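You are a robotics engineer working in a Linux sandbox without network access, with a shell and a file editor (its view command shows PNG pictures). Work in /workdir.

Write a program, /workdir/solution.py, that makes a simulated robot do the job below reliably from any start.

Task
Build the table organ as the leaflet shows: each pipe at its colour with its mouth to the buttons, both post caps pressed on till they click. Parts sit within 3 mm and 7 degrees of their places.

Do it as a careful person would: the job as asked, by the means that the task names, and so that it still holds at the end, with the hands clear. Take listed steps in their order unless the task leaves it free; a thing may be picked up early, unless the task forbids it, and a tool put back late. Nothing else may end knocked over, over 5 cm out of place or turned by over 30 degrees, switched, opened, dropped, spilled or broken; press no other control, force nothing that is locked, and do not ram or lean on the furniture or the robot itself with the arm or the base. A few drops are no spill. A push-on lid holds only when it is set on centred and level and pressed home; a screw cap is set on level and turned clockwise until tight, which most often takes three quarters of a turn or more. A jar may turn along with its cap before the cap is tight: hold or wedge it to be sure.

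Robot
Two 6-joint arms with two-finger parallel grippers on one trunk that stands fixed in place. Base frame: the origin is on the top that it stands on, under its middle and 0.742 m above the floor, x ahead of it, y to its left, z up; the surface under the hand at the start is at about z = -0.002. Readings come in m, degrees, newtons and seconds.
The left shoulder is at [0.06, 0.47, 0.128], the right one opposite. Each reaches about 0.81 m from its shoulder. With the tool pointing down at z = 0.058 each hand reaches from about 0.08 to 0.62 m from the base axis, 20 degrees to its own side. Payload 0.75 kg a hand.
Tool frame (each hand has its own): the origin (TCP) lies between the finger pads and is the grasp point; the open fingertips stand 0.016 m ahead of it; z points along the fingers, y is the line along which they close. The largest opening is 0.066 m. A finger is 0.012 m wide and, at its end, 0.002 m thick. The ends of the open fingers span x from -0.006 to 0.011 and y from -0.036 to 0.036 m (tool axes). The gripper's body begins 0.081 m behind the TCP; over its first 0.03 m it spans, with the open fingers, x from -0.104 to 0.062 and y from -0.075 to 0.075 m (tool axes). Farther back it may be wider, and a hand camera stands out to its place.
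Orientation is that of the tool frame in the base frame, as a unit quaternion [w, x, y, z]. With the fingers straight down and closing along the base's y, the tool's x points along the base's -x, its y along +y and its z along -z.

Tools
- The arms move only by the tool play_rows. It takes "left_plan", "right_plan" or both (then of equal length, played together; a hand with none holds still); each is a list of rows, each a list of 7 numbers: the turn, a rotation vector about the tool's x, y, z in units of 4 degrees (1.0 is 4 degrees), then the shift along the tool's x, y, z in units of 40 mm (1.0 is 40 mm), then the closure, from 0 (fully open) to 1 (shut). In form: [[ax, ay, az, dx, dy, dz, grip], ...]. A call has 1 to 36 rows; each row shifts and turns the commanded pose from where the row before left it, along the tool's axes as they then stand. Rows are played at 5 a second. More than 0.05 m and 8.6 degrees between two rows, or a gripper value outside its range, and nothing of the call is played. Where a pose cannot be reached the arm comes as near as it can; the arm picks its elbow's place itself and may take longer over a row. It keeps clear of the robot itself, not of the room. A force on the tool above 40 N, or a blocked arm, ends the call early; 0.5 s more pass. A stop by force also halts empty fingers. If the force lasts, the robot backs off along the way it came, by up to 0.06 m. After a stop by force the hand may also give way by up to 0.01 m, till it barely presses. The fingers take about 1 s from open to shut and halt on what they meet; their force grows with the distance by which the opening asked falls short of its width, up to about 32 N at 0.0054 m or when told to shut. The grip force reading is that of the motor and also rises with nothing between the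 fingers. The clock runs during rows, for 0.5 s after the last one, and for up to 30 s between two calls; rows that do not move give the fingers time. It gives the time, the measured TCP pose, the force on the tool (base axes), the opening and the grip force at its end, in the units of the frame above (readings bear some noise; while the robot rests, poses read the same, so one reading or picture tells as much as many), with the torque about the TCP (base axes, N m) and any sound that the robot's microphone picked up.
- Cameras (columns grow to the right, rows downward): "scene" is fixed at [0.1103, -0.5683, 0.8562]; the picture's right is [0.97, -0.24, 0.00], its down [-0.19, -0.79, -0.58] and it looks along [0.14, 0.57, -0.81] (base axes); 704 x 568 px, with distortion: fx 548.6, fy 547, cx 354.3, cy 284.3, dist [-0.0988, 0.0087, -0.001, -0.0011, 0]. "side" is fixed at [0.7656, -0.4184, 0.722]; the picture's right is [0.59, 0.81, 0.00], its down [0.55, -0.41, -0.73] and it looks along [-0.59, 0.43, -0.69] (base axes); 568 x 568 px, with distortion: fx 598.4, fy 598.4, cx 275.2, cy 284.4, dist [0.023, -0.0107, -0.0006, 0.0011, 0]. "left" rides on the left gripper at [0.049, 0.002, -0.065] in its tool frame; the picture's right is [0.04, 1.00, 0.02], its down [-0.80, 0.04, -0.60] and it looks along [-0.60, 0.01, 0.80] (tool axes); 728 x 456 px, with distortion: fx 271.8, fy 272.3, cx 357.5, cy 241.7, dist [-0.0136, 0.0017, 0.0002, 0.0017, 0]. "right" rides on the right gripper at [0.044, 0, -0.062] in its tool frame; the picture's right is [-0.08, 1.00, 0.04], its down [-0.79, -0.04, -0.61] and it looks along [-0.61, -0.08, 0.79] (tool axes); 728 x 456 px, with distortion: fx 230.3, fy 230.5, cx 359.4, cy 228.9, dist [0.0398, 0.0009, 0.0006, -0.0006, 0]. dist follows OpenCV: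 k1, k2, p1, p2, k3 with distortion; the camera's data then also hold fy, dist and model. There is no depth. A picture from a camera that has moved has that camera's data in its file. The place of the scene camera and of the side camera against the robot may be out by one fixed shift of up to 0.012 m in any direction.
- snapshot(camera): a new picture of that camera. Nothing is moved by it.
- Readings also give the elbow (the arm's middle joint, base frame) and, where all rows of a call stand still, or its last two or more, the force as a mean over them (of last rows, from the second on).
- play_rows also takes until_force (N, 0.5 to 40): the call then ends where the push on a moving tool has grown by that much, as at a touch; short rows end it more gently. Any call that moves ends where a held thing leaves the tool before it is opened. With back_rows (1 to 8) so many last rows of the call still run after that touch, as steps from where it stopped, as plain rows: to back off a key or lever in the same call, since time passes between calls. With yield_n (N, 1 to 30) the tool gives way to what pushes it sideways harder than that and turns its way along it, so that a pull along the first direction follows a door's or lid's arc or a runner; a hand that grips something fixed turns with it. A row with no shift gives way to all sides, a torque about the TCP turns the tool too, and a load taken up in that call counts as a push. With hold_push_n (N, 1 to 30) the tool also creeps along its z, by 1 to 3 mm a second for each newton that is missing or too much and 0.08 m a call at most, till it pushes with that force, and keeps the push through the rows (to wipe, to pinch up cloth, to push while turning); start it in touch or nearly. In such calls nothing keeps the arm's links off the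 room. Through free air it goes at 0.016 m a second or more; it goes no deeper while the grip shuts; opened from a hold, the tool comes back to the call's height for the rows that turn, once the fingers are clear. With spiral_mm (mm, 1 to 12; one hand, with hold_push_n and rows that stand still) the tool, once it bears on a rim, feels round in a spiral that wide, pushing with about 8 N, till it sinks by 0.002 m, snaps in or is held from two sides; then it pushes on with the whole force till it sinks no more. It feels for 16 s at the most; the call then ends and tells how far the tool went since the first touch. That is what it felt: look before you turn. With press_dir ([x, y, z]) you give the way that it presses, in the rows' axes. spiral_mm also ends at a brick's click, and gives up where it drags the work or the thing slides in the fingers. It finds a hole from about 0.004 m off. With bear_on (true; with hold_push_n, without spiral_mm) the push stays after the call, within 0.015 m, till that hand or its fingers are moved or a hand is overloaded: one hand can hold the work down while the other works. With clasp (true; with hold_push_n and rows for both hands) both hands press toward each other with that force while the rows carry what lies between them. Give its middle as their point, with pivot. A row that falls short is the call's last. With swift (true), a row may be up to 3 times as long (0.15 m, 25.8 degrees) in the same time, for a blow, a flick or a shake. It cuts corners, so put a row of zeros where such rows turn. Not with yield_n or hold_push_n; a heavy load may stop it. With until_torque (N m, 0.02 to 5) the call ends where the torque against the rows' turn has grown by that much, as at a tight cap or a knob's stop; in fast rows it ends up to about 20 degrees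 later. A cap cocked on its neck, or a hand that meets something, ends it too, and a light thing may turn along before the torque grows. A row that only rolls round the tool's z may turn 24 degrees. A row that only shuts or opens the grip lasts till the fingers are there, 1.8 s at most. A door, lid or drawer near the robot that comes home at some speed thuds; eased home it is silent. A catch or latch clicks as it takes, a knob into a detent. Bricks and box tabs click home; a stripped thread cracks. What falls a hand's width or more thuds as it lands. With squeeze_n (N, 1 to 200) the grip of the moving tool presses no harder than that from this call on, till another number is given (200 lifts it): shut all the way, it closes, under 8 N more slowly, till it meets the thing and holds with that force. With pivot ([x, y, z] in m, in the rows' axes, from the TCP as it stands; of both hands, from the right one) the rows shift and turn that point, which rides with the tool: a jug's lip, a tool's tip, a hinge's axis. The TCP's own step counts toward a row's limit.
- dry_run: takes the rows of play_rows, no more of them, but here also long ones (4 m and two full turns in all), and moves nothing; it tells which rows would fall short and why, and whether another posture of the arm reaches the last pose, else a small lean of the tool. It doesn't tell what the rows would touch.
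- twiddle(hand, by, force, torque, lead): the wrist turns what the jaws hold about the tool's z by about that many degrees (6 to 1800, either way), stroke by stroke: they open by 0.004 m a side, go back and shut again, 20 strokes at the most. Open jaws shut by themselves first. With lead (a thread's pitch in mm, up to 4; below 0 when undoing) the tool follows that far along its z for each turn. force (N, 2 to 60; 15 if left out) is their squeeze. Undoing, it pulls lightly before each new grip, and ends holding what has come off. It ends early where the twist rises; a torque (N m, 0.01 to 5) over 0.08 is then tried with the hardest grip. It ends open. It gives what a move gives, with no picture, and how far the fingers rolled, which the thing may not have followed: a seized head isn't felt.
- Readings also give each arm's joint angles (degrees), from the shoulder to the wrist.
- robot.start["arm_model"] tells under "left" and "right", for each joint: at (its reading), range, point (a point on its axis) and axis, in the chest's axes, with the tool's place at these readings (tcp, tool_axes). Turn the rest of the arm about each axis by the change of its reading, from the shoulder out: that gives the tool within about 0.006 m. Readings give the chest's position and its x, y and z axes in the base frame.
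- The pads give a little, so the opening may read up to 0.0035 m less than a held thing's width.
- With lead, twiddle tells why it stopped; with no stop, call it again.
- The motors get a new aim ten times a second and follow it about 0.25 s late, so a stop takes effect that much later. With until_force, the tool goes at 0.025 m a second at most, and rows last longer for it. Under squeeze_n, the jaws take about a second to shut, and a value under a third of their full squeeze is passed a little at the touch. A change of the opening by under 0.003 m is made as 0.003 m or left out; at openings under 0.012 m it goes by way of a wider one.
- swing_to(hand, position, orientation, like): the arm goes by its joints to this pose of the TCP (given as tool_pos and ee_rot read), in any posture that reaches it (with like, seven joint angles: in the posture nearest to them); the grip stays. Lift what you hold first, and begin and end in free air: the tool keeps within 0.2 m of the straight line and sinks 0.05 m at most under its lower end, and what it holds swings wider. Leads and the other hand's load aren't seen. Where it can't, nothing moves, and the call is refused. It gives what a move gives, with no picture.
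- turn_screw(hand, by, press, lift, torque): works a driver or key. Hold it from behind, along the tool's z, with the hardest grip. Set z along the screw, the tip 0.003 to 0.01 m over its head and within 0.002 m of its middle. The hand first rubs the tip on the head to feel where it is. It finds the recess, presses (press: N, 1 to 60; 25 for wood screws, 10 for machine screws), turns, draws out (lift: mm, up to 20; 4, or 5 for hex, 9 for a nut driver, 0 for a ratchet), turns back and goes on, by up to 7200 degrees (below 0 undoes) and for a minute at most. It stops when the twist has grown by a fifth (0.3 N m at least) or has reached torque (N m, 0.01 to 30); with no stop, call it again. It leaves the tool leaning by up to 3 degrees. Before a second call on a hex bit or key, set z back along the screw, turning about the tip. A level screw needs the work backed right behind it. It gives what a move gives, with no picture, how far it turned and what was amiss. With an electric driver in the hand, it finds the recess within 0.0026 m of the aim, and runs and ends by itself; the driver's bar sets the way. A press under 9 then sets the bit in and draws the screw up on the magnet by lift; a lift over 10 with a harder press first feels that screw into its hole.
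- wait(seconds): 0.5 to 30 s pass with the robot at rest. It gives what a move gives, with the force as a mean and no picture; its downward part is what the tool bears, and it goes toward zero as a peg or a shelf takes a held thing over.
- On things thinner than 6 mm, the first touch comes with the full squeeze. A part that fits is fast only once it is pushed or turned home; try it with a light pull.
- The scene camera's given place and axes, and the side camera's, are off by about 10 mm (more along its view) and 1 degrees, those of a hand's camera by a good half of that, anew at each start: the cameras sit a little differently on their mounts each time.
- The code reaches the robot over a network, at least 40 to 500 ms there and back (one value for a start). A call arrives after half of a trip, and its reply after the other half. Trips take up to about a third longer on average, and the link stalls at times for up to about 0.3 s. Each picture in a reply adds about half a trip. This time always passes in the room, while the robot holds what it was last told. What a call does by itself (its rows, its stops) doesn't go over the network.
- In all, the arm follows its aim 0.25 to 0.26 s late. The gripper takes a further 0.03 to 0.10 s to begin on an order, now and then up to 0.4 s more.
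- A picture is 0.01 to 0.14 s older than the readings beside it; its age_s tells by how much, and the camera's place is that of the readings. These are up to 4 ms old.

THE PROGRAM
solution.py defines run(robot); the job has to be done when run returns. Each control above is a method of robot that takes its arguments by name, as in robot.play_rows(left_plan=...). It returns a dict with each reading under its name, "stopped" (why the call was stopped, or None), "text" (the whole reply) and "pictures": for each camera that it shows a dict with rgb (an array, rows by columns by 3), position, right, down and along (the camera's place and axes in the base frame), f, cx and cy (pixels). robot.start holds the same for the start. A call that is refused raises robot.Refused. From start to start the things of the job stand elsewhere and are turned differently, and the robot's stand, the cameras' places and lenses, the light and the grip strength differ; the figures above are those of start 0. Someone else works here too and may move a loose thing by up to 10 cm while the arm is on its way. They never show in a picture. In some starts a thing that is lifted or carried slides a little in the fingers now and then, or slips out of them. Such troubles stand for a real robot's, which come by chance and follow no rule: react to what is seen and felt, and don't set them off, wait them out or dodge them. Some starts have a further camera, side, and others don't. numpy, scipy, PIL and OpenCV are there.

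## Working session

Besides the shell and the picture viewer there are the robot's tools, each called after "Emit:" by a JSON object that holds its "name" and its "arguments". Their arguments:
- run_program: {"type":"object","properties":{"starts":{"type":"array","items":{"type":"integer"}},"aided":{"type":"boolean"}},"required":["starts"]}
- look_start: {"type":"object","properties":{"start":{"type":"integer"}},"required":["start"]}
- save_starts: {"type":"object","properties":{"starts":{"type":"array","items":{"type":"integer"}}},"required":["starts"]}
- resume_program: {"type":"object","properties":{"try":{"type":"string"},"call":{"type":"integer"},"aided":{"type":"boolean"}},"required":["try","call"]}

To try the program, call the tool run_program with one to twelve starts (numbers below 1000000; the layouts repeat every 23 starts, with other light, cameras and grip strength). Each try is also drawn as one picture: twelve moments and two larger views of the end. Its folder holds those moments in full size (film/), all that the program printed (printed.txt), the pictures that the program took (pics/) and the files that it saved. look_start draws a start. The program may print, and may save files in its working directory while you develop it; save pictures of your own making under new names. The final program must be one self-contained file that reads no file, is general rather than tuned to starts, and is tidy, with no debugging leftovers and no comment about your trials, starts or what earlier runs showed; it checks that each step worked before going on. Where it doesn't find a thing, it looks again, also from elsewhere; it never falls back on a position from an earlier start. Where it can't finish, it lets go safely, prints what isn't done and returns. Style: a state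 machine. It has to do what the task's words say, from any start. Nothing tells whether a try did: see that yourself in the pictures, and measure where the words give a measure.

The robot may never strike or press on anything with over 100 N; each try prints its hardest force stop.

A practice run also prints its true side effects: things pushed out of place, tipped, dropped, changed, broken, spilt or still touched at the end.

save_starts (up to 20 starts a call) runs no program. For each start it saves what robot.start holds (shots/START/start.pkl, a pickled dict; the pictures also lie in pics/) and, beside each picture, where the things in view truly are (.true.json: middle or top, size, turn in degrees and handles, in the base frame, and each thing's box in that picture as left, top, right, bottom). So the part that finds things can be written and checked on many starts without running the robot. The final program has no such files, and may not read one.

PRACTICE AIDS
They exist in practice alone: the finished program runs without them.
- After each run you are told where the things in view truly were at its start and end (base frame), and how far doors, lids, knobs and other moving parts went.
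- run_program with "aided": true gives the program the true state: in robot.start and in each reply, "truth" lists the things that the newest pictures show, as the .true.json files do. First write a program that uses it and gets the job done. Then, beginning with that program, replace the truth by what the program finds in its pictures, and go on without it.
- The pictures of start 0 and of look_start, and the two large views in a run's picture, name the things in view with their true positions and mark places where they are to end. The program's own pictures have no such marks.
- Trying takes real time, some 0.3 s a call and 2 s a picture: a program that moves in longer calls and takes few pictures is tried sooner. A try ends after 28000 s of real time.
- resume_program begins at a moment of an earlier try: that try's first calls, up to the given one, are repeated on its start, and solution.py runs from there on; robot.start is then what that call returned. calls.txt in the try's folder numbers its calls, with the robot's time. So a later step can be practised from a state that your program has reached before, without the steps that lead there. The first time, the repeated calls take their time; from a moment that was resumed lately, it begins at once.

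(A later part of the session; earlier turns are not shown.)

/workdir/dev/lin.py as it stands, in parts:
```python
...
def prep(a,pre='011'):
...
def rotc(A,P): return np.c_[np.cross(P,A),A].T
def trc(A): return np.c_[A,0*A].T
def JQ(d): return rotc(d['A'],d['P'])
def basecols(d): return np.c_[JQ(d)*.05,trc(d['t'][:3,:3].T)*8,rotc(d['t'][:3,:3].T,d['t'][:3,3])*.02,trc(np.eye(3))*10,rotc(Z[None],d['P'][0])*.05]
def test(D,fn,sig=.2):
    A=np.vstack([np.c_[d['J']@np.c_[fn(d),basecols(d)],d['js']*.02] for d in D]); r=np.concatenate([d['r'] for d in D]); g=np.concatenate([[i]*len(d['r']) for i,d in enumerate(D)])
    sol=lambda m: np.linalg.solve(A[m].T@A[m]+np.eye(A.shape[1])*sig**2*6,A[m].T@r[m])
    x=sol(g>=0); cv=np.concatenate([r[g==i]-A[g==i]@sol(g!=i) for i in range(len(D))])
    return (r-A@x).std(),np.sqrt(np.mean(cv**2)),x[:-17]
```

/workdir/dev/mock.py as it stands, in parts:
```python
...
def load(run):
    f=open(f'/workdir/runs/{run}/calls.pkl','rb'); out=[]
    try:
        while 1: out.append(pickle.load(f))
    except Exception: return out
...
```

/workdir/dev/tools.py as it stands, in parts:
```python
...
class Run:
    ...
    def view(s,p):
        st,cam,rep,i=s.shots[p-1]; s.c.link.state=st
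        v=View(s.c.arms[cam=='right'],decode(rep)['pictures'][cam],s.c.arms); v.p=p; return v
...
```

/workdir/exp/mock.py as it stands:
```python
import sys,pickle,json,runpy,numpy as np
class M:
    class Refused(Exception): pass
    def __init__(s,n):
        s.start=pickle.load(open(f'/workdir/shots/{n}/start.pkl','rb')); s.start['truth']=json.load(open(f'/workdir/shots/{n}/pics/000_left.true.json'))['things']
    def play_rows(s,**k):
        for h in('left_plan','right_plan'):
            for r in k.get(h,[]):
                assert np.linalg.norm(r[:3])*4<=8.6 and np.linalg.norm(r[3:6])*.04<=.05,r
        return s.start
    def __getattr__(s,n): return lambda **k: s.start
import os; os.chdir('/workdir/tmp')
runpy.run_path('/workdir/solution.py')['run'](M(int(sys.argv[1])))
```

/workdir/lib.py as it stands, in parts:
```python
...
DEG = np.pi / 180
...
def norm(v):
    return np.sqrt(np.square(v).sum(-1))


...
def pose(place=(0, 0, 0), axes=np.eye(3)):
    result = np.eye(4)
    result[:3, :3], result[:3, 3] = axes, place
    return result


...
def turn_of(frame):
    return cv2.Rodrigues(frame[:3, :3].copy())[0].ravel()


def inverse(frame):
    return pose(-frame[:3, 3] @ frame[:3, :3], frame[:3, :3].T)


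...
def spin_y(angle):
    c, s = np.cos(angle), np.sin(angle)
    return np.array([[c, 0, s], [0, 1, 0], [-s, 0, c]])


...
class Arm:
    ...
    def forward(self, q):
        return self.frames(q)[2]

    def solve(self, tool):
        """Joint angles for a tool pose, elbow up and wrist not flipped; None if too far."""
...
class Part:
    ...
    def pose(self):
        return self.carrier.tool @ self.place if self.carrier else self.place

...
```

```bash
cd /workdir; cat src/70_crew.py dev/rec.py dev/d1.py dev/tools.py dev/mock.py
```

```text
# ---------------------------------------------------------------- moving and looking

class Crew:
    """Both arms at work in the scene."""

    def __init__(self, robot):
        self.link = Link(robot)
        self.arms = [Arm(self.link, side) for side in ("left", "right")]
        self.scene = Scene(self.arms)
        self.calibration = Calibration(self.scene)
        self.rng = np.random.default_rng(0)

    def margin(self, arm):
        return 20 if self.calibration.count(arm) >= 6 else 50

    def go(self, arm, goal):
        """Takes an arm to a posture; an idle other arm makes way."""
        cargo = carry(arm.load.place, arm.load.shape.skin) if arm.load else None
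        other = self.scene.other(arm)
        if not other.load and arm.gap(goal, arm.opening, Obstacles(other.solids()), cargo) < 12:
            self.park(other)
        for last_try in (bool(other.load), True):
            route = find_route(arm, goal, self.scene.obstacles(arm), cargo, self.margin(arm), self.rng)
            if route:
                return arm.travel(route)
            if not last_try:
                self.park(other)
        raise Setback(f"no free way for the {arm.side} arm")

    def park(self, arm):
        goal = arm.solve(hand_down((270, arm.sign * 340, 260), -arm.sign * 45 * DEG, 15 * DEG))
        if span(goal, arm.joints) > 40:
            cargo = carry(arm.load.place, arm.load.shape.skin) if arm.load else None
            route = find_route(arm, goal, self.scene.obstacles(arm), cargo, self.margin(arm), self.rng)
            if not route:
                raise Setback(f"no free way back for the {arm.side} arm")
            arm.travel(route)

    def snap(self, arm):
        return View(arm, self.link.picture(arm.side), self.arms)

    def look(self, arm, points, choices, avoid=(), without=(), enough=0.9):
        """Takes a picture of these points from the best of the choices: (cost, direction, distance)."""
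        points = np.reshape(points, (-1, 3))
        other, now = self.scene.other(arm), arm.joints
        solids = self.scene.solids([arm.load, *without]) + (other.solids() if other.load else [])
        kept_off = [solid for part in without if part.place is not None for solid in carry(part.pose, part.shape.solids)]
        screens, obstacles = Obstacles(solids), Obstacles([*solids, *kept_off, *avoid])
        options = [(cost + span(q, now) / 500, q) for cost, direction, distance in choices
                   for q in viewpoints(arm, points.mean(0), direction, distance)]
        best, least = None, np.inf
        for cost, q in sorted(options, key=lambda option: option[0]):
            if cost >= least:
                break
            if arm.gap(q, arm.opening, obstacles) > 14:
                share = arm.share_seen(q, points, screens)
                cost += 6 * max(0.0, 1 - share / enough)
                if share > 0 and cost < least:
                    best, least = q, cost
        if best is None:
            raise Setback(f"the {arm.side} camera cannot be brought to see it")
        self.go(arm, best)
        return self.snap(arm)

    def find_chest(self, arm):
        """Looks down from several places until the chest is recognised."""
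        for x, y, pitch in ((300, 55, 10), (270, 40, 3), (330, 90, 14), (260, -30, 14), (300, 170, 10), (220, 30, 0)):
            place = hand_down((x, arm.sign * y, 255), 0, pitch * DEG)
            goal = arm.reach(about(place[:3, 3], -arm.sign * (12 if y > 0 else 25) * DEG * X) @ place)
            if goal is not None:
                self.go(arm, goal)
                if self.calibration.add(self.snap(arm)):
                    return True
        return False

    def study_chest(self, arm, count, distances):
        """Looks at the chest in postures as different as can be."""
        scene = self.scene
        obstacles, holes = scene.obstacles(arm), carry(scene.chest, scene.scale * CHEST_HOLES + Z)
        options = [q for azimuth, elevation, distance, y in
                   itertools.product(range(0, 360, 45), (42, 60, 80), distances, (-40, 40))
                   for q in viewpoints(arm, scene.at(-35, y, 0), heading(azimuth * DEG, elevation * DEG), distance)]
        options, weights = np.array(options), np.array([2.5, 1.5, 1.5, 1, 1, 0.7])
        known = [view.read_joints for view, _, _ in self.calibration.sightings if view.arm is arm] or [arm.joints]
        novelty, chosen = norm((options[:, None] - known) * weights).min(1), []
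        while len(chosen) < count and novelty.max() > 0:
            q = options[novelty.argmax()]
            novelty[novelty.argmax()] = 0
            if arm.gap(q, WIDEST, obstacles) > self.margin(arm) + 5 and arm.share_seen(q, holes, obstacles) > 0.7:
                chosen.append(q)
                novelty = np.minimum(novelty, norm((options - q) * weights))
        while chosen:
            self.go(arm, chosen.pop(int(np.argmin(span(np.array(chosen), arm.joints)))))
            self.calibration.add(self.snap(arm))
import pickle, traceback, time, sys
LOG=[]
def log(*a):
    s=' '.join(np.array2string(x,precision=2,suppress_small=True,max_line_width=250) if isinstance(x,np.ndarray) else ('%.2f'%x if isinstance(x,(float,np.floating)) else str(x)) for x in a)
    s='%4d %6.1f p%-3d %s'%(Rec.n,Rec.t,Rec.pics,s)
    with open('log.txt','a') as f: f.write(s+'\n')
class Rec:
    n=0; t=0.0; pics=0; truth=None
    def __init__(s,robot):
        s.robot=robot; s.start=robot.start; s.Refused=robot.Refused; s.f=None if type(robot).__name__ in ('Replay','Mock') else open('calls.pkl','wb'); s.dump(('start',{},robot.start)); Rec.truth=robot.start.get('truth')
    def dump(s,e):
        if s.f is None: return
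        r=e[2]
        if isinstance(r,dict) and r.get('pictures'):
            r=dict(r); r['pictures']={k:dict(p,rgb=None,png=cv2.imencode('.png',np.asarray(p['rgb']))[1].tobytes()) for k,p in r['pictures'].items()}
        pickle.dump((e[0],e[1],r),s.f); s.f.flush()
    def __getattr__(s,name):
        def call(**k):
            Rec.n+=1
            try: r=getattr(s.robot,name)(**k)
            except s.Refused as e:
                s.dump((name,k,str(e))); log('REFUSED',name,e); raise
            s.dump((name,k,r)); Rec.t=r.get('time_s') or Rec.t; Rec.pics+=name=='snapshot'; Rec.truth=r.get('truth') or Rec.truth
            if r.get('stopped'): log('STOPPED',name,r['stopped'])
            extra=[l for l in r['text'].split('\n') if not l.startswith(('left','right','chest','time_s'))]
            if extra and name!='snapshot': log('TEXT',name,' | '.join(extra)[:300])
            return r
        return call
def run(robot):
    t=time.process_time()
    try: main(Rec(robot))
    except Exception: log(traceback.format_exc()); print(traceback.format_exc()[-300:])
    log('cpu',time.process_time()-t)
_add=Calibration.add
def add(s,view):
    sc=Calibration.search(s,view); s.search=lambda v:sc; ok=_add(s,view)
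    log('cal',view.arm.side,ok,sc[0],sc[2],sc[1][:3,3],*((len(s.sightings[-1][1]),np.median(np.abs(s.misses()[-1])),s.scene.chest[:3,3],s.scene.scale*100,view.arm.offsets/DEG) if ok else ()))
    return ok
Calibration.add=add
def main(robot):
    c=Crew(robot); sc=c.scene
    for arm in c.arms:
        c.park(sc.other(arm)); c.find_chest(arm); c.study_chest(arm,5,(220,270)); c.study_chest(arm,7,(140,190))
        log('sag',arm.sag/DEG,'fr',arm.friction/DEG,'mount',arm.mount_error[:3],arm.mount_error[3:]/DEG)
    log(c.calibration.order)
    for t in robot.start['truth']:
        n=t['name'].split()[0]; kind='pipe' if n in PIPES else 'rack' if 'rack' in t['name'] else 'button'
        p=Part(kind,n,pipe_shape(sc.scale,PIPES[n][0]) if kind=='pipe' else globals()[kind+'_shape'](sc.scale))
        p.place=pose(1e3*np.array(t['centre']),spin_z((t['yaw']+90)*DEG))@pose(-p.shape.middle); sc.parts.append(p)
    yaw=turn_of(sc.chest)[2]
    for arm in c.arms[::-1]:
        c.park(sc.other(arm)); s=arm.sign
        for (x,y,z),az,el,d in (((-160,0,-30),90,75,260),((-150,310,-40),90,85,280),((-50,300,-20),180,75,280),((34,290,80),180,65,200),((0,240,40),90,85,270),((-20,380,0),90,80,290),((34,290,0),180,35,200)):
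            pts=[sc.at(x+a,s*y+b,z) for a in (-25,0,25) for b in (-130,-65,0,65,130)]
            try: c.look(arm,pts,[(abs(e)/20,heading(yaw+s*az*DEG,(el+e)*DEG),d) for e in (0,-10,-20)]); log('survey',arm.side,arm.joints/DEG)
            except Setback as e: log(e)
import sys,os; sys.path[:0]=['/workdir','/workdir/dev']
os.environ['OPENBLAS_NUM_THREADS']='1'
from lib import *
import lib,pickle,time
from mock import *
from mont import mont
np.set_printoptions(precision=2,suppress=True,linewidth=220)
def getcal(c): return (c.scene.chest,c.scene.scale,[(a.offsets,a.mount_error) for a in c.arms])
def setcal(c,v):
    c.scene.chest,c.scene.scale=v[:2]
    for a,o in zip(c.arms,v[2]): a.offsets,a.mount_error=o
class Run:
    def __init__(s,run):
        s.run=run; r=Replay(run); s.c=Crew(r); s.L=r.L; s.truth=r.start.get('truth'); s.shots=[]; st=r.start
        for i,(n,k,rep) in enumerate(r.L):
            if isinstance(rep,str): continue
            if 'left_tool_pos' in rep: st=rep
            if n=='snapshot': s.shots.append((st,k['camera'],rep,i))
        f=f'/workdir/runs/{run}/cal.pkl'
        if os.path.exists(f): setcal(s.c,pickle.load(open(f,'rb')))
    def view(s,p):
        st,cam,rep,i=s.shots[p-1]; s.c.link.state=st
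        v=View(s.c.arms[cam=='right'],decode(rep)['pictures'][cam],s.c.arms); v.p=p; return v
    def savecal(s): pickle.dump(getcal(s.c),open(f'/workdir/runs/{s.run}/cal.pkl','wb'))
import sys,pickle,json,runpy,os,cv2,numpy as np
def load(run):
    f=open(f'/workdir/runs/{run}/calls.pkl','rb'); out=[]
    try:
        while 1: out.append(pickle.load(f))
    except Exception: return out
def decode(r):
    if r.get('pictures'): r=dict(r,pictures={k:dict(p,rgb=cv2.imdecode(np.frombuffer(p['png'],np.uint8),1)) for k,p in r['pictures'].items()})
    return r
class End(BaseException): pass
class Replay:
    class Refused(Exception): pass
    def __init__(s,run): s.L=load(run); s.start=decode(s.L[0][2]); s.i=0
    def __getattr__(s,name):
        def call(**k):
            s.i+=1
            if s.i>=len(s.L) or s.L[s.i][0]!=name: raise End(s.i,name)
            r=s.L[s.i][2]
            if isinstance(r,str): raise s.Refused(r)
            return decode(r)
        return call
```

View /workdir/start0/pics/000_scene.png

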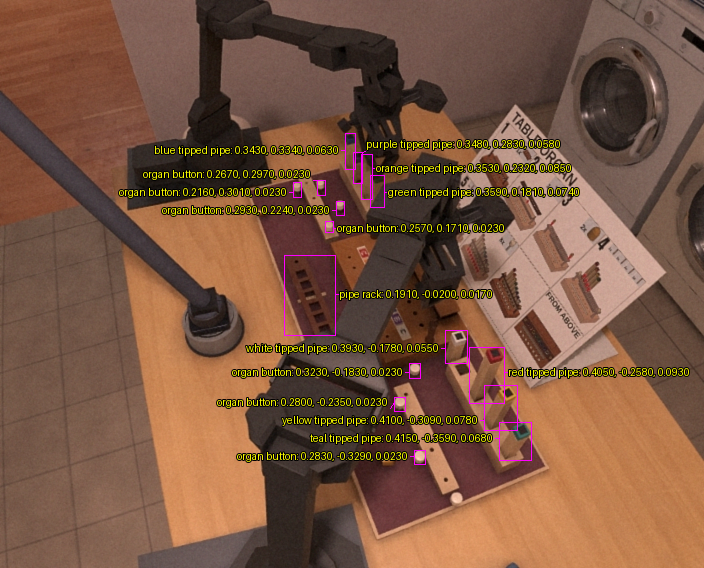

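View /workdir/start0/pics/000_side.png

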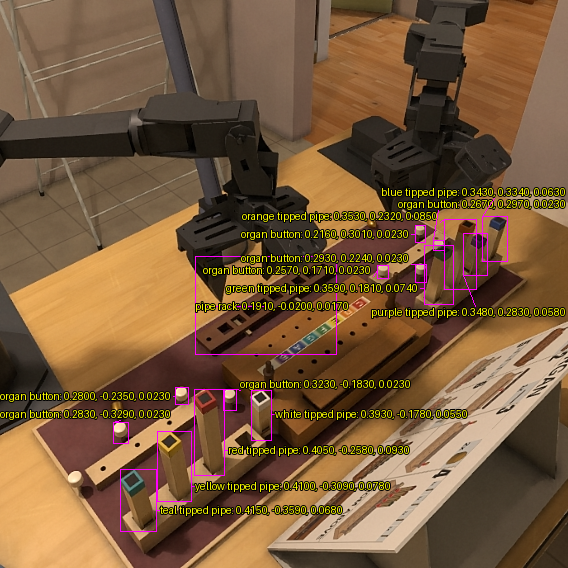

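```bash
cd /workdir; cat dev/lin.py dev/d2.py; cat mont.py; ls shots shots/0 shots/0/pics; cat shots/0/pics/000_scene.true.json | head -60
```

```text
from tools import *
def prep(a,pre='011'):
    f=f'/workdir/tmp/lin_{pre}_{a}.pkl'
    if os.path.exists(f): return pickle.load(open(f,'rb'))
    n,side=a[:-1],a[-1]=='r'
    r=Run(f'{pre}_start{n}'); c=r.c; arm=c.arms[side]; V=[(r.view(p),h,px) for p,h,px in pickle.load(open(f'/workdir/runs/{r.run}/sight.pkl','rb')) if r.shots[p-1][1]==arm.side]
    H=carry(c.scene.chest,c.scene.scale*CHEST_HOLES); out=[]
    for v,h,px in V:
        u0=v.project(H[h]); J=np.array([(v.project(carry(inverse(pose(e[:3])@turn(e[3:])),H[h]))-u0).ravel()/1e-5 for e in np.eye(6)*1e-5]).T
        js=(v.project(H[h]+1e-5*(H[h]-H.mean(0)))-u0).ravel()/1e-5
        q=v.read_joints+arm.offsets; u,fo,t=arm.frames(q); w=t[:3,3]-HAND*t[:3,2]; st=r.shots[v.p-1][0]
        A=np.array([Z,u[:3,1],u[:3,1],fo[:3,2],fo[:3,1],t[:3,2]]); P=np.array([arm.shoulder,arm.shoulder,fo[:3,3],w,w,w])
        tau=((np.cross((t[:3,3]-P)/1e3,st[arm.side+'_force'])+st[arm.side+'_moment'])*A).sum(1)
        out.append(dict(p=v.p,J=J,js=js,r=(px-u0).ravel(),q=q,A=A,P=P,t=t,fo=fo,u=u,G=arm.weight_torques(q),tau=tau,time=st['time_s'],off=arm.offsets))
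    pickle.dump(out,open(f,'wb')); return out
def rotc(A,P): return np.c_[np.cross(P,A),A].T
def trc(A): return np.c_[A,0*A].T
def JQ(d): return rotc(d['A'],d['P'])
def basecols(d): return np.c_[JQ(d)*.05,trc(d['t'][:3,:3].T)*8,rotc(d['t'][:3,:3].T,d['t'][:3,3])*.02,trc(np.eye(3))*10,rotc(Z[None],d['P'][0])*.05]
def test(D,fn,sig=.2):
    A=np.vstack([np.c_[d['J']@np.c_[fn(d),basecols(d)],d['js']*.02] for d in D]); r=np.concatenate([d['r'] for d in D]); g=np.concatenate([[i]*len(d['r']) for i,d in enumerate(D)])
    sol=lambda m: np.linalg.solve(A[m].T@A[m]+np.eye(A.shape[1])*sig**2*6,A[m].T@r[m])
    x=sol(g>=0); cv=np.concatenate([r[g==i]-A[g==i]@sol(g!=i) for i in range(len(D))])
    return (r-A@x).std(),np.sqrt(np.mean(cv**2)),x[:-17]
def main(robot):
    c=Crew(robot); sc=c.scene
    arm=c.arms[0]; c.park(sc.other(arm))
    place=hand_down((340,arm.sign*40,220),0,10*DEG); q0=arm.reach(about(place[:3,3],-arm.sign*20*DEG*X)@place); log(q0/DEG)
    arm.travel([arm.joints,q0]); c.snap(arm)
    for j,steps in ((5,[-50,-100,-50,0,45,90,135,180,215,180,135,90,45,0]),(0,[4,8,12,8,4,0,-4,-8,-4,0]),(1,[-3,-6,-9,-12,-6,0,4,0]),(2,[-4,-8,-12,-16,-8,0,4,0]),(3,[6,12,18,12,6,0,-6,-12,-18,-12,-6,0]),(4,[6,12,18,24,12,0,-6,-12,-6,0])):
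        for s in steps:
            arm.travel([arm.joints,q0+np.eye(6)[j]*s*DEG]); c.snap(arm); log('step',j,s)
    for i in range(3): c.link.call('wait',seconds=5); c.snap(arm); log('step',9,0)
import sys,cv2,numpy as np
def mont(files,out,cols,w=None,labels=None):
    ims=[cv2.imread(f) if isinstance(f,str) else f for f in files]
    if w: ims=[cv2.resize(i,(w,int(i.shape[0]*w/i.shape[1])),interpolation=cv2.INTER_AREA if w<i.shape[1] else cv2.INTER_CUBIC) for i in ims]
    H=max(i.shape[0] for i in ims);W=max(i.shape[1] for i in ims)
    rows=(len(ims)+cols-1)//cols
    M=np.zeros((rows*H,cols*W,3),np.uint8)
    for k,i in enumerate(ims):
        r,c=divmod(k,cols);M[r*H:r*H+i.shape[0],c*W:c*W+i.shape[1]]=i
        if labels: cv2.putText(M,str(labels[k]),(c*W+4,r*H+16),0,0.5,(0,255,255),1)
    cv2.imwrite(out,M)
if __name__=='__main__':
    mont(sys.argv[4:],sys.argv[1],int(sys.argv[2]),int(sys.argv[3]) or None,[f.split('/')[-1][:-4] if not f.startswith('shots') else f.split('/')[1] for f in sys.argv[4:]])
shots:
0
1
10
11
12
13
14
15
16
17
18
19
2
3
4
5
6
7
8
9

shots/0:
pics
start.pkl

shots/0/pics:
000_left.json
000_left.png
000_left.true.json
000_right.json
000_right.png
000_right.true.json
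000_scene.json
000_scene.png
000_scene.true.json
000_side.json
000_side.png
000_side.true.json
{"time_s": 0.0, "things": [{"name": "pipe rack", "centre": [0.191, -0.02, 0.017], "size": [0.279, 0.041, 0.008], "yaw": 97.0, "tilt": 0, "foot_top_z": [0.013, 0.021], "box": [284, 255, 335, 335]}, {"name": "red tipped pipe", "centre": [0.405, -0.258, 0.093], "size": [0.019, 0.019, 0.176], "yaw": 1.0, "tilt": 0, "foot_top_z": [0.005, 0.181], "box": [469, 347, 504, 403]}, {"name": "organ button", "centre": [0.257, 0.171, 0.023], "size": [0.017, 0.017, 0.035], "yaw": 63.0, "tilt": 0, "foot_top_z": [0.005, 0.041], "box": [325, 221, 333, 232]}, {"name": "orange tipped pipe", "centre": [0.353, 0.232, 0.085], "size": [0.019, 0.019, 0.159], "yaw": -168.0, "tilt": 0, "foot_top_z": [0.005, 0.164], "box": [361, 154, 372, 199]}, {"name": "organ button", "centre": [0.293, 0.224, 0.023], "size": [0.017, 0.017, 0.035], "yaw": 120.0, "tilt": 0, "foot_top_z": [0.005, 0.041], "box": [336, 201, 344, 215]}, {"name": "yellow tipped pipe", "centre": [0.41, -0.309, 0.078], "size": [0.019, 0.019, 0.145], "yaw": -168.0, "tilt": 0, "foot_top_z": [0.005, 0.15], "box": [484, 385, 517, 430]}, {"name": "organ button", "centre": [0.267, 0.297, 0.023], "size": [0.017, 0.017, 0.035], "yaw": 39.0, "tilt": 0, "foot_top_z": [0.005, 0.041], "box": [317, 180, 325, 195]}, {"name": "green tipped pipe", "centre": [0.359, 0.181, 0.074], "size": [0.019, 0.019, 0.137], "yaw": 96.0, "tilt": 0, "foot_top_z": [0.005, 0.143], "box": [370, 175, 384, 207]}, {"name": "organ button", "centre": [0.216, 0.301, 0.023], "size": [0.017, 0.017, 0.035], "yaw": 67.0, "tilt": 0, "foot_top_z": [0.005, 0.041], "box": [293, 182, 301, 197]}, {"name": "teal tipped pipe", "centre": [0.415, -0.359, 0.068], "size": [0.019, 0.019, 0.125], "yaw":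 96.0, "tilt": 0, "foot_top_z": [0.005, 0.13], "box": [499, 422, 531, 460]}, {"name": "organ button", "centre": [0.323, -0.183, 0.023], "size": [0.017, 0.017, 0.035], "yaw": 158.0, "tilt": 0, "foot_top_z": [0.005, 0.041], "box": [409, 363, 420, 378]}, {"name": "blue tipped pipe", "centre": [0.343, 0.334, 0.063], "size": [0.019, 0.019, 0.114], "yaw": 96.0, "tilt": 0, "foot_top_z": [0.005, 0.12], "box": [345, 133, 355, 169]}, {"name": "organ button", "centre": [0.28, -0.235, 0.023], "size": [0.017, 0.017, 0.035], "yaw": -154.0, "tilt": 0, "foot_top_z": [0.005, 0.041], "box": [394, 397, 405, 411]}, {"name": "purple tipped pipe", "centre": [0.348, 0.283, 0.058], "size": [0.019, 0.019, 0.104], "yaw": 0.0, "tilt": 0, "foot_top_z": [0.005, 0.11], "box": [353, 152, 362, 183]}, {"name": "organ button", "centre": [0.283, -0.329, 0.023], "size": [0.017, 0.017, 0.035], "yaw": -65.0, "tilt": 0, "foot_top_z": [0.005, 0.041], "box": [414, 450, 425, 464]}, {"name": "white tipped pipe", "centre": [0.393, -0.178, 0.055], "size": [0.019, 0.019, 0.099], "yaw": 92.0, "tilt": 0, "foot_top_z": [0.005, 0.104], "box": [445, 330, 467, 363]}]}
```

```bash
cd /workdir; cat > tmp/t1.py <<'E'
from lin import *
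D1=prep('9l'); D2=prep('9l','012')
z=lambda d:np.zeros((6,0))
print(test(D1,z)[:2],test(D2,z)[:2])
print(D1[0]['off']/DEG,D2[0]['off']/DEG)
def fit(D,fn=z,sig=.2):
    A=np.vstack([np.c_[d['J']@np.c_[fn(d),basecols(d)],d['js']*.02] for d in D]); r=np.concatenate([d['r'] for d in D])
    return np.linalg.solve(A.T@A+np.eye(A.shape[1])*sig**2*6,A.T@r)
x=fit(D2); print(x)
for d in D1:
    A=np.c_[d['J']@basecols(d),d['js']*.02]; print(d['p'],d['q']/DEG,d['G'],d['r'].std().round(2),(d['r']-A@x).reshape(-1,2).mean(0))
for d in D2:
    A=np.c_[d['J']@basecols(d),d['js']*.02]; print(d['p'],d['q']/DEG,d['r'].std().round(2),(d['r']-A@x).reshape(-1,2).mean(0),(d['r']-A@x).reshape(-1,2).std(0))
E
./py tmp/t1.py
```

```text
(np.float64(0.8767305868259468), np.float64(1.515075590390327)) (np.float64(0.2277927753113548), np.float64(0.24224310055272627))
[ 2.34 -0.33  0.13 -3.95  3.26 -0.92] [ 2.34 -0.33  0.13 -3.95  3.26 -0.92]
[-0.07  0.08 -0.06 -0.02 -0.05 -0.08  0.04 -0.03  0.11  0.15 -0.03 -0.03  0.26  0.37  0.13 -0.07  0.08]
3 [-59.06  13.47  68.43  -0.75  85.76 -63.22] [ 0.    8.57  5.11 -0.07  0.25 -0.02] 0.4 [-0.17 -0.14]
4 [-80.36  -0.33 106.63  43.95  60.36  -4.02] [ 0.    6.66  5.09 -0.54  0.17  0.06] 0.32 [-0.55  0.93]
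5 [-83.06  -8.03 144.03 111.25  39.66  45.88] [ 0.    4.52  4.06 -0.39 -0.61 -0.  ] 0.33 [0.45 1.36]
6 [-50.56  -9.53 116.33 -15.45  32.26 163.78] [0.   5.52 5.27 0.18 0.54 0.04] 1.08 [-2.19 -0.89]
7 [ -41.46   -7.83  119.23  -43.75   34.96 -137.42] [0.   5.59 5.09 0.35 0.29 0.02] 0.65 [-1.53 -0.1 ]
8 [-67.26  38.37  33.83  16.05 101.46 145.88] [ 0.   11.    4.69 -0.2   0.04 -0.01] 0.13 [-0.28  0.56]
9 [-78.06  44.67  49.43  41.25  97.36  36.88] [ 0.   11.65  4.79 -0.6  -0.11  0.04] 0.39 [-1.91 -0.62]
10 [-51.36  50.07  27.13 -15.55  96.76   6.48] [ 0.   12.25  4.97  0.27  0.2  -0.02] 1.75 [-1.91  0.88]
11 [ -59.36   47.67   28.63   -4.05   96.06 -151.82] [ 0.   11.91  4.81  0.02  0.04 -0.  ] 0.39 [0.81 0.12]
12 [-57.56  25.27  79.03   2.05  60.06  56.88] [ 0.   10.    5.07  0.05  0.32  0.02] 0.53 [-0.54 -0.48]
13 [-78.36  24.57  85.93  45.25  52.56 141.28] [ 0.    9.73  4.88 -0.51  0.06 -0.04] 0.24 [0.72 0.65]
14 [ -74.96    9.47  108.43   47.25   44.66 -159.52] [ 0.    7.6   4.67 -0.51  0.03 -0.06] 0.4 [ 0.07 -0.57]
15 [ -45.66    1.17  133.43 -119.55   22.76  -94.02] [ 0.    5.99  4.21  0.27 -0.59  0.06] 2.12 [-0.47 -3.41]
36 [ -55.26    3.37  101.73  -30.25   57.06 -101.92] [ 0.    7.12  5.03  0.32  0.21 -0.01] 0.34 [-0.55  1.27]
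37 [-43.86  -5.23 102.23   1.65  98.26  15.78] [ 0.    5.57  4.7  -0.   -0.17 -0.  ] 0.57 [0.04 0.69]
3 [-53.66  15.47  73.63  -6.95  71.96 -58.12] 0.24 [-0.45 -0.03] [0.1  0.12]
4 [ -53.66   14.97   74.33   -6.55   71.86 -108.32] 0.21 [0.06 0.18] [0.12 0.12]
5 [ -53.46   15.57   73.43   -6.75   71.76 -157.72] 0.16 [0.2  0.11] [0.14 0.1 ]
6 [ -53.66   15.07   74.13   -6.75   72.06 -108.02] 0.18 [-0.13  0.2 ] [0.07 0.13]
7 [-53.66  15.37  73.63  -6.75  71.76 -58.32] 0.5 [-0.   -0.18] [0.15 0.15]
8 [-53.56  15.07  74.13  -6.55  72.36 -13.32] 0.6 [0.29 0.15] [0.08 0.14]
9 [-53.56  15.07  73.93  -6.65  71.66  32.18] 0.58 [-0.11 -0.16] [0.13 0.16]
10 [-53.56  15.47  73.43  -6.65  72.16  77.28] 0.49 [-0.13 -0.21] [0.14 0.11]
11 [-53.66  15.17  73.93  -6.55  71.76 121.78] 0.49 [ 0.31 -0.06] [0.14 0.13]
12 [-53.56  15.17  73.53  -6.55  71.96 156.98] 0.24 [-0.13  0.18] [0.15 0.1 ]
13 [-53.56  15.27  74.03  -6.55  71.76 121.98] 0.35 [-0.01 -0.04] [0.08 0.13]
14 [-53.56  15.27  73.83  -6.65  71.76  77.08] 0.37 [0.01 0.22] [0.14 0.15]
15 [-53.56  15.27  73.63  -6.55  71.86  31.68] 0.74 [ 0.2  -0.18] [0.1  0.14]
16 [-53.56  15.17  73.93  -6.65  71.86 -13.22] 0.64 [0.36 0.17] [0.12 0.11]
17 [-53.46  15.17  73.83  -6.65  71.66 -58.12] 0.36 [-0.04  0.12] [0.09 0.11]
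18 [-49.66  15.07  74.13  -6.85  71.56 -57.82] 0.73 [-0.01 -0.08] [0.11 0.13]
19 [-45.56  15.27  73.73  -6.55  71.96 -58.02] 0.65 [-0.33  0.1 ] [0.09 0.05]
21 [-45.76  15.37  73.73  -6.65  71.96 -58.42] 0.71 [-0.27 -0.  ] [0.04 0.11]
22 [-49.66  15.57  73.43  -6.65  72.16 -58.12] 0.6 [-0.08  0.11] [0.12 0.09]
23 [-53.56  15.47  73.53  -6.65  72.26 -57.82] 0.55 [ 0.07 -0.21] [0.13 0.15]
24 [-57.56  15.17  74.03  -6.65  71.56 -58.42] 0.17 [-0.3  -0.13] [0.13 0.1 ]
25 [-61.36  15.37  73.83  -7.05  72.06 -57.92] 0.21 [-0.11  0.03] [0.11 0.18]
26 [-57.46  15.07  74.13  -6.85  71.66 -57.92] 0.33 [ 0.12 -0.12] [0.12 0.18]
27 [-53.66  15.17  73.83  -6.45  71.96 -58.32] 0.31 [-0.02  0.29] [0.13 0.11]
28 [-53.66  12.27  73.73  -6.65  71.86 -58.12] 0.69 [ 0.06 -0.4 ] [0.14 0.17]
29 [-53.66   9.37  73.83  -6.75  71.96 -58.02] 0.5 [0.16 0.2 ] [0.13 0.1 ]
30 [-53.66   6.27  73.83  -6.55  71.86 -58.12] 0.66 [-0.06 -0.26] [0.11 0.12]
31 [-53.66   3.07  73.83  -6.75  71.66 -57.92] 0.66 [-0.02 -0.13] [0.11 0.12]
32 [-53.26   9.07  73.93  -6.75  71.86 -58.02] 0.43 [-0.16  0.08] [0.11 0.11]
33 [-53.46  15.07  74.03  -6.95  71.56 -58.02] 0.37 [0.07 0.22] [0.15 0.13]
34 [-53.66  19.17  74.03  -6.55  71.66 -58.32] 0.32 [0.24 0.41] [0.16 0.15]
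35 [-53.76  15.37  73.63  -6.55  72.06 -58.02] 0.5 [0.25 0.06] [0.13 0.16]
36 [-53.66  15.17  69.83  -6.45  72.06 -58.02] 0.51 [ 0.04 -0.14] [0.17 0.11]
37 [-53.56  15.17  66.03  -6.55  71.76 -58.12] 0.75 [ 0.32 -0.33] [0.16 0.16]
38 [-53.66  15.17  61.93  -6.55  71.96 -58.32] 0.33 [-0.38 -0.13] [0.15 0.08]
39 [-53.66  15.17  58.23  -6.55  71.36 -58.12] 0.64 [-0.1 -0.3] [0.11 0.16]
40 [-53.56  15.27  66.13  -6.75  71.86 -58.02] 0.38 [-0.23 -0.15] [0.1  0.12]
41 [-53.46  15.37  73.73  -6.75  71.86 -58.02] 0.6 [ 0.24 -0.15] [0.12 0.15]
42 [-53.66  15.27  77.73  -6.55  72.06 -58.32] 0.35 [-0.27 -0.02] [0.14 0.17]
43 [-53.36  15.17  74.03  -6.95  71.96 -57.92] 0.44 [0.06 0.09] [0.17 0.14]
44 [-53.56  15.17  73.83  -0.75  71.86 -58.12] 0.68 [0.16 0.08] [0.15 0.12]
45 [-53.56  15.27  73.73   5.25  71.96 -58.02] 0.74 [-0.15 -0.04] [0.05 0.08]
46 [-53.56  15.27  73.73  11.05  71.96 -58.02] 1.05 [-0.39 -0.37] [0.04 0.05]
47 [-53.66  15.27  73.93   5.35  72.16 -58.22] 0.79 [0.11 0.14] [0.07 0.08]
48 [-53.66  15.17  73.83  -0.65  71.86 -57.92] 0.47 [-0.05  0.32] [0.1  0.12]
49 [-53.56  15.17  73.93  -6.55  71.66 -58.02] 0.6 [ 0.21 -0.15] [0.12 0.18]
50 [-53.56  15.37  74.13 -12.55  72.06 -58.12] 0.25 [0.11 0.08] [0.15 0.1 ]
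51 [-53.56  15.27  73.73 -18.45  71.86 -58.12] 0.14 [-0.16 -0.1 ] [0.09 0.12]
52 [-53.56  15.17  73.73 -24.35  71.96 -57.92] 0.15 [-0.1  -0.23] [0.12 0.12]
53 [-53.66  15.17  74.23 -18.85  71.66 -58.12] 0.2 [ 0.18 -0.1 ] [0.11 0.13]
54 [-53.66  15.17  73.93 -12.55  71.96 -58.22] 0.18 [0.07 0.26] [0.09 0.12]
55 [-53.66  15.37  73.73  -6.55  71.96 -58.02] 0.43 [0.04 0.03] [0.13 0.14]
56 [-53.46  15.17  73.93  -6.95  77.86 -57.82] 0.61 [ 0.   -0.35] [0.12 0.15]
57 [-53.56  15.17  73.93  -6.65  83.66 -58.22] 0.4 [0.02 0.2 ] [0.15 0.09]
58 [-53.56  15.17  73.93  -6.55  89.66 -57.82] 0.35 [-0.33  0.  ] [0.12 0.13]
59 [-53.56  15.27  73.73  -6.75  95.56 -58.22] 0.55 [-0.18 -0.21] [0.18 0.16]
60 [-53.56  15.27  73.73  -6.75  84.26 -58.02] 0.39 [-0.05  0.14] [0.18 0.1 ]
61 [-53.56  15.27  73.73  -6.65  71.96 -58.12] 0.4 [0.12 0.18] [0.12 0.13]
62 [-53.56  15.27  73.83  -6.75  66.16 -58.02] 0.3 [-0.12  0.23] [0.11 0.14]
63 [-53.66  15.27  73.93  -6.55  59.86 -58.22] 0.26 [-0.26  0.42] [0.11 0.13]
64 [-53.66  15.17  73.93  -6.65  65.36 -57.82] 0.38 [0.19 0.37] [0.14 0.16]
65 [-53.56  15.07  73.93  -6.75  71.66 -58.12] 0.45 [-0.06 -0.11] [0.12 0.15]
66 [-53.56  15.07  73.93  -6.75  71.66 -58.12] 0.46 [-0.06 -0.13] [0.13 0.15]
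67 [-53.56  15.07  73.93  -6.75  71.66 -58.12] 0.47 [-0.04 -0.13] [0.13 0.14]
68 [-53.56  15.07  73.93  -6.75  71.66 -58.12] 0.47 [-0.04 -0.14] [0.12 0.14]
```

```bash
cd /workdir; cat > tmp/t2.py <<'E'
from lin import *
z=lambda d:np.zeros((6,0))
for a in ('9l','2r','9r','3l','3r','6l','6r','8l','8r','15l','15r','19l','19r','2l'):
    try: D=prep(a)
    except Exception as e: print(a,e); continue
    out=[]
    for k in range(4):
        f=test(D,z)[:2]; out.append('%.2f/%.2f'%f)
        i=int(np.argmin([test(D[:i]+D[i+1:],z)[0] for i in range(len(D))])); out.append('-%d%s'%(D[i]['p'],(D[i]['q']/DEG).round().astype(int)) if k<2 else '-%d'%D[i]['p']); D=D[:i]+D[i+1:]
    print(a,(D[0]['off']/DEG).round(1),*out)
r=Run('011_start9')
for p in range(3,16):
    v=r.view(p); m=inverse(v.arm.read_tool)@v.read_pose; st=r.shots[p-1][0]; print(p,m[:3,3],turn_of(inverse(v.arm.mount)@m)/DEG,st['left_force'],st['left_moment'],(inverse(v.arm.read_tool)@v.arm.forward(v.read_joints))[:3,3])
E
./py tmp/t2.py
```

```text
9l [ 2.3 -0.3  0.1 -3.9  3.3 -0.9] 0.88/1.52 -15[ -46    1  133 -120   23  -94] 0.64/1.04 -10[-51  50  27 -16  97   6] 0.51/0.74 -6 0.34/0.55 -12
2r [ 0.4  0.4 -0.2 -3.5  3.7  0.9] 1.17/1.82 -23[ 55  50  25  17 101 134] 0.91/1.49 -20[ 59 -16 125  -2  24 162] 0.76/1.38 -28 0.64/1.20 -17
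9r [ 0.5  0.3 -0.2  0.1 -0.5  0.6] 0.19/0.29 -27[ 73  58  26 -33 102 139] 0.17/0.25 -24[ 82  20  97 -54  67 -74] 0.15/0.22 -21 0.14/0.21 -20
3l [ 0.2  0.3 -0.3  1.1  1.4 -3. ] 0.24/0.35 -6[ -58  -11  121    1   23 -161] 0.20/0.32 -10[-43  51  26 -21 109 -47] 0.18/0.30 -11 0.16/0.28 -13
3r [ 0.8  0.2  0.2 -0.4 -2.5  5.2] 0.43/0.56 -27[  60    4  141 -154   34  -15] 0.40/0.62 -18[ 43  -6 137 115  20   5] 0.36/0.49 -28 0.34/0.45 -17
6l [-1.9 -0.1  0.1  3.6 -1.1  2.9] 0.37/0.45 -14[ -31   -3  130  -73   28 -159] 0.18/0.23 -4[ -18   20   76  -43   88 -121] 0.16/0.21 -9 0.15/0.20 -12
6r [ 0.2 -0.2 -0.  -1.4  1.3 -0.4] 0.22/0.27 -18[ 49  -3 119  49  22  46] 0.20/0.25 -25[ 74  34  67 -37  55 142] 0.19/0.25 -19 0.18/0.23 -22
8l [ 0.4  0.  -0.2 -1.5  0.5  3.8] 0.29/0.35 -15[-33  -7 126 -41  31 140] 0.22/0.30 -14[ -29   -8  136  -74   28 -158] 0.17/0.24 -8 0.15/0.21 -10
8r [-0.9  0.1 -0.   1.3  2.1 -0.1] 0.27/0.37 -28[  66   15  102  -45   23 -123] 0.21/0.34 -18[ 55  -4 119  38  19  61] 0.17/0.26 -23 0.16/0.27 -17
15l [-0.1  0.4 -0.4 -0.   1.5 -1.7] 0.18/0.24 -14[-66  27  81  23  52 117] 0.17/0.23 -3[-61  14  68   3  84 -64] 0.16/0.22 -13 0.15/0.21 -12
15r [-0.1  0.1  0.2 -0.2  1.2  0.4] 0.27/0.38 -25[ 74  47  40 -32  98 143] 0.25/0.35 -26[ 41  42  44  13 105 -64] 0.23/0.34 -16 0.21/0.30 -17
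19l [ 0.8  0.3 -0.5 -1.1 -0.3 -1.9] 0.21/0.35 -4[-16  24  92 -61  79 -21] 0.19/0.31 -14[ -46   17   99  -48   30 -134] 0.18/0.31 -3 0.16/0.27 -9
19r [ 0.3  0.3 -0.4 -0.4 -2.  -1.9] 0.35/0.55 -26[  47   51   24   13   94 -113] 0.27/0.44 -27[ 33  48  47  47  86 108] 0.23/0.39 -20 0.19/0.29 -21
2l [-0.8  0.  -0.2  0.1  0.1  0.2] 0.19/0.28 -9[-77  42  49  33 101  12] 0.18/0.30 -14[-78  21  89  45  53  60] 0.15/0.23 -10 0.14/0.21 -12
3 [ 56.99 -11.26 -68.03] [0.02 0.05 0.02] [5.1, -8.7, 4.1] [0.11, 0.08, -0.02] [ 0.2  -0.17  0.37]
4 [ 56.84 -10.86 -68.1 ] [0.02 0.08 0.01] [-0.8, -1.5, 3.3] [0.12, 0.03, 0.07] [-0.13 -0.    0.26]
5 [ 56.99 -11.05 -68.08] [ 0.16  0.11 -0.02] [1.4, -1.7, 1.0] [0.02, 0.05, -0.11] [ 0.46  0.42 -0.05]
6 [ 56.61 -11.01 -68.25] [0.18 0.17 0.05] [-4.7, 4.2, -2.2] [0.08, 0.07, 0.04] [-0.62 -0.24  0.49]
7 [ 56.92 -11.39 -67.76] [0.04 0.14 0.05] [1.0, -1.9, 1.4] [0.01, -0.15, -0.02] [ 0.36 -0.68  0.24]
8 [ 57.14 -11.13 -67.97] [0.13 0.07 0.1 ] [-4.1, 13.1, -5.5] [-0.11, 0.03, 0.0] [ 0.17 -0.31 -0.05]
9 [ 56.99 -11.15 -67.98] [0.04 0.13 0.03] [2.2, -5.1, 2.2] [0.06, 0.07, 0.02] [-0.18 -0.17  0.07]
10 [ 57.03 -10.77 -67.52] [0.11 0.09 0.08] [4.5, -5.6, 1.5] [0.08, -0.03, -0.09] [0.19 0.26 0.46]
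11 [ 56.94 -10.89 -68.1 ] [0.1  0.05 0.03] [-0.1, 1.6, -0.7] [0.04, 0.03, -0.05] [-0.3  -0.23  0.28]
12 [ 57.06 -10.59 -67.99] [0.15 0.07 0.08] [4.8, -9.1, 0.4] [0.11, 0.05, 0.02] [0.28 0.09 0.18]
13 [ 56.95 -10.97 -67.81] [0.15 0.13 0.09] [1.9, -6.9, -1.7] [-0.06, 0.02, 0.0] [ 0.47  0.15 -0.4 ]
14 [ 56.79 -10.83 -67.93] [ 0.16  0.02 -0.05] [0.5, -4.5, 0.1] [-0.02, 0.07, -0.04] [-0.26 -0.08 -0.08]
15 [ 57.08 -10.82 -68.05] [0.08 0.07 0.01] [3.6, -4.3, -2.2] [-0.04, -0.06, -0.03] [ 0.14  0.44 -0.09]
```

```bash
cd /workdir; cat > tmp/t3.py <<'E'
from lin import *
for n,s in ((9,'left'),(2,'right'),(3,'right'),(9,'right'),(2,'left'),(15,'left')):
    p=load(f'011_start{n}')[0][2]['pictures'][s]; print(n,s,{k:v for k,v in p.items() if k in('f','fy','cx','cy','dist','model')})
def dic(d):
    J=JQ(d); q=d['q']; o={}
    for i in range(6):
        for j in range(6):
            for nm,v in (('q',q[j]),('s',np.sin(q[j])),('c',np.cos(q[j])),('s2',np.sin(2*q[j])),('c2',np.cos(2*q[j]))): o[f'J{i}*{nm}{j}']=J[:,i]*v*.02
        o[f'J{i}*G']=J[:,i]*d['G'][i]*.01; o[f'J{i}*sG']=J[:,i]*np.sign(d['G'][i])*.01; o[f'J{i}*tau']=J[:,i]*d['tau'][i]*.01
    for nm,F in (('base',pose(d['P'][0])),('u',d['u']),('fo',d['fo']),('w',pose(d['P'][4],d['fo'][:3,:3])),('w2',pose(d['P'][4],d['fo'][:3,:3]@spin_y(q[4]))),('e',pose(d['P'][2],d['u'][:3,:3]@spin_y(q[2]))),('tipbase',pose(d['t'][:3,3]))):
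        for k in range(3):
            o[f'{nm}T{k}']=trc(F[:3,:3].T)[:,k]*5; o[f'{nm}R{k}']=rotc(F[:3,:3].T,F[:3,3])[:,k]*.02
    return o
for nm,D in (('9l',prep('9l')+prep('9l','012')[::2]),('2r',prep('2r')),('3r',prep('3r')),('19r',prep('19r'))):
    names=list(dic(D[0])); B=np.vstack([np.c_[d['J']@basecols(d),d['js']*.02] for d in D]); E=np.vstack([d['J']@np.array(list(dic(d).values())).T for d in D]); r=np.concatenate([d['r'] for d in D])
    sel=[]
    for k in range(4):
        res=[]
        for i in range(len(names)):
            A=np.c_[B,E[:,sel+[i]]]; x=np.linalg.solve(A.T@A+np.eye(A.shape[1])*.1,A.T@r); res.append(((r-A@x).std(),i,x[-1]))
        res.sort(); print(nm,[(names[i],round(s,2),round(x,2)) for s,i,x in res[:4]].__repr__().replace('np.float64','')); sel.append(res[0][1])
E
./py tmp/t3.py
```

```text
9 left {'f': 286.5, 'cx': 362.6, 'cy': 233.3, 'fy': 285.8, 'dist': array([ 0.04, -0.02, -0.  , -0.  ,  0.  ]), 'model': 'radial'}
2 right {'f': 278.0, 'cx': 375.7, 'cy': 220.0, 'fy': 278.7, 'dist': array([ 0.01, -0.01, -0.  , -0.  ,  0.  ]), 'model': 'radial'}
3 right {'f': 292.1, 'cx': 356.7, 'cy': 233.0, 'fy': 292.2, 'dist': array([ 0.04, -0.01, -0.  , -0.  ,  0.  ]), 'model': 'radial'}
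9 right {'f': 282.0, 'cx': 362.9, 'cy': 232.5, 'fy': 281.0, 'dist': array([0.04, 0.  , 0.  , 0.  , 0.  ]), 'model': 'radial'}
2 left {'f': 258.1, 'cx': 360.3, 'cy': 238.8, 'fy': 257.9, 'dist': array([0.01, 0.  , 0.  , 0.  , 0.  ]), 'model': 'radial'}
15 left {'f': 302.1, 'cx': 364.6, 'cy': 222.1, 'fy': 302.0, 'dist': array([0.  , 0.01, 0.  , 0.  , 0.  ]), 'model': 'radial'}
9l [('J2*c3', (0.46), (-0.19)), ('J2*G', (0.48), (-0.4)), ('J0*c0', (0.49), (-0.52)), ('J0*q0', (0.49), (-0.44))]
9l [('J3*s2', (0.42), (-0.25)), ('J3*c22', (0.42), (0.08)), ('J3*q1', (0.42), (0.17)), ('J3*c1', (0.42), (-0.39))]
9l [('baseR0', (0.38), (-0.78)), ('baseR1', (0.4), (0.52)), ('J4*s5', (0.4), (0.06)), ('tipbaseR0', (0.4), (-0.19))]
9l [('uR2', (0.37), (0.27)), ('J2*s23', (0.37), (0.03)), ('J0*q5', (0.37), (-0.01)), ('J4*s5', (0.37), (0.05))]
2r [('J4*c1', (0.94), (-1.44)), ('J4*c21', (0.95), (-0.43)), ('J4*s2', (1.0), (-0.66)), ('J4*c22', (1.01), (0.21))]
2r [('J4*q3', (0.79), (-0.12)), ('J4*s3', (0.8), (-0.2)), ('w2R0', (0.83), (-0.2)), ('J1*s23', (0.85), (-0.09))]
2r [('J0*s4', (0.65), (-0.22)), ('J0*c24', (0.65), (0.08)), ('J0*q4', (0.67), (-0.1)), ('w2R0', (0.67), (-0.19))]
2r [('J5*c21', (0.5), (-0.71)), ('J5*c1', (0.5), (-2.34)), ('J5*s2', (0.54), (-1.3)), ('J5*c22', (0.54), (0.43))]
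3r [('baseR1', (0.32), (-0.64)), ('J2*c5', (0.4), (0.02)), ('J0*c3', (0.4), (0.03)), ('J0*s2', (0.4), (0.09))]
3r [('J2*c23', (0.29), (-0.03)), ('J1*c23', (0.3), (-0.03)), ('J3*s1', (0.3), (-0.09)), ('J3*q1', (0.3), (-0.08))]
3r [('J0*c3', (0.25), (0.04)), ('J3*s1', (0.26), (-0.11)), ('J3*q1', (0.26), (-0.09)), ('J3*s21', (0.26), (-0.07))]
3r [('J2*c5', (0.23), (0.02)), ('J0*s1', (0.23), (-0.05)), ('J0*q1', (0.23), (-0.04)), ('J3*q1', (0.23), (-0.07))]
19r [('uT1', (0.31), (-0.14)), ('eT1', (0.31), (-0.14)), ('J4*s23', (0.32), (0.03)), ('J2*c20', (0.33), (0.04))]
19r [('J2*s23', (0.29), (-0.03)), ('J2*s21', (0.29), (-0.05)), ('J2*s1', (0.29), (-0.1)), ('J4*s5', (0.29), (-0.03))]
19r [('J2*s22', (0.27), (-0.03)), ('w2R0', (0.27), (-0.04)), ('J3*s21', (0.27), (-0.04)), ('J4*c1', (0.27), (-0.17))]
19r [('w2R0', (0.25), (-0.06)), ('J3*s4', (0.25), (-0.12)), ('J4*s4', (0.25), (0.15)), ('J2*q4', (0.25), (0.11))]
```

```bash
cd /workdir; cat > tmp/t4.py <<'E'
from lin import *
for nm,D in (('9l',prep('9l')+prep('9l','012')[::6]),('2r',prep('2r')),('3r',prep('3r')),('19r',prep('19r')),('6l',prep('6l'))):
    for i,d in enumerate(D): d['i']=i
    def fn(d):
        o=np.zeros((6,len(D))); o[:,d['i']]=JQ(d)@d['off']*.3; return o
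    f=test(D,fn); print(nm,f[0])
    def fn2(d):
        t=JQ(d)@d['off']; dp=t[:3]+np.cross(t[3:],d['t'][:3,3]); o=np.zeros((6,len(D))); o[:3,d['i']]=dp*.3; return o
    f2=test(D,fn2); print(nm,'transl only',f2[0])
    rs=[]
    for k in range(6):
        def fn3(d):
            o=np.zeros((6,len(D))); o[:,d['i']]=JQ(d)[:,k]*.02; return o
        rs.append(test(D,fn3)[0])
    print('  single',np.array(rs))
    if nm in('9l','2r'):
      for d,s,s2 in zip(D,f[2],f2[2]):
        t=JQ(d)@d['off']; dp=t[:3]+np.cross(t[3:],d['t'][:3,3]); print('  ',d['p'],round(norm(dp),1),round(norm(t[3:])/DEG,1),round(s*.3,3),round(s2*.3,3))
E
./py tmp/t4.py
```

```text
9l 0.47150667278297254
9l transl only 0.33287671180363065
  single [0.43 0.45 0.39 0.42 0.55 0.73]
   3 13.2 5.8 -0.009 -0.044
   4 23.5 7.3 0.014 -0.008
   5 30.1 8.0 0.013 -0.006
   6 11.6 6.5 -0.039 -0.225
   7 7.1 6.1 0.017 -0.277
   8 15.8 5.7 0.006 -0.047
   9 20.7 6.7 0.001 -0.04
   10 15.8 5.1 0.094 0.076
   11 15.4 5.4 0.01 -0.002
   12 15.4 6.6 0.015 -0.052
   13 27.0 7.5 0.014 -0.01
   14 25.9 7.7 0.011 -0.003
   15 17.4 6.7 -0.108 -0.149
   36 9.2 6.0 -0.014 -0.142
   37 13.0 6.1 0.015 -0.022
   3 12.9 5.9 0.004 -0.018
   9 12.9 6.0 0.009 -0.062
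   15 13.0 6.0 0.015 -0.066
   22 13.0 6.0 -0.011 -0.044
   28 12.8 5.9 -0.026 -0.055
   34 13.1 6.1 -0.003 -0.055
   40 13.3 5.7 -0.011 -0.035
   46 16.1 6.3 -0.01 -0.027
   52 11.9 5.5 -0.006 -0.021
   58 12.6 5.8 0.005 -0.029
   64 13.4 6.0 -0.01 -0.062
2r 0.7112885601269029
2r transl only 0.7486472760032409
  single [0.77 0.79 0.77 0.91 0.6  0.97]
   16 15.0 5.3 -0.018 -0.187
   17 18.3 5.6 -0.069 -0.287
   18 16.0 5.1 -0.067 -0.233
   19 11.2 4.5 0.086 0.084
   20 13.8 4.9 -0.049 -0.249
   21 14.7 5.2 0.019 -0.067
   22 15.4 5.6 0.028 -0.034
   23 16.4 5.5 0.129 0.153
   24 11.8 4.8 0.02 -0.067
   25 12.8 4.9 0.028 -0.063
   26 15.0 5.1 -0.012 -0.122
   27 15.9 5.1 -0.06 -0.212
   28 16.2 4.9 -0.066 -0.181
   30 15.5 5.1 -0.006 -0.257
   31 14.0 4.9 0.032 -0.135
   33 15.3 5.2 0.009 -0.159
3r 0.31665550759634015
3r transl only 0.3025814975730512
  single [0.3  0.34 0.35 0.33 0.38 0.39]
19r 0.1836758895348856
19r transl only 0.1498756798853875
  single [0.29 0.29 0.22 0.28 0.18 0.32]
6l 0.3573086215655584
6l transl only 0.3475440503761477
  single [0.34 0.36 0.35 0.35 0.33 0.33]
```

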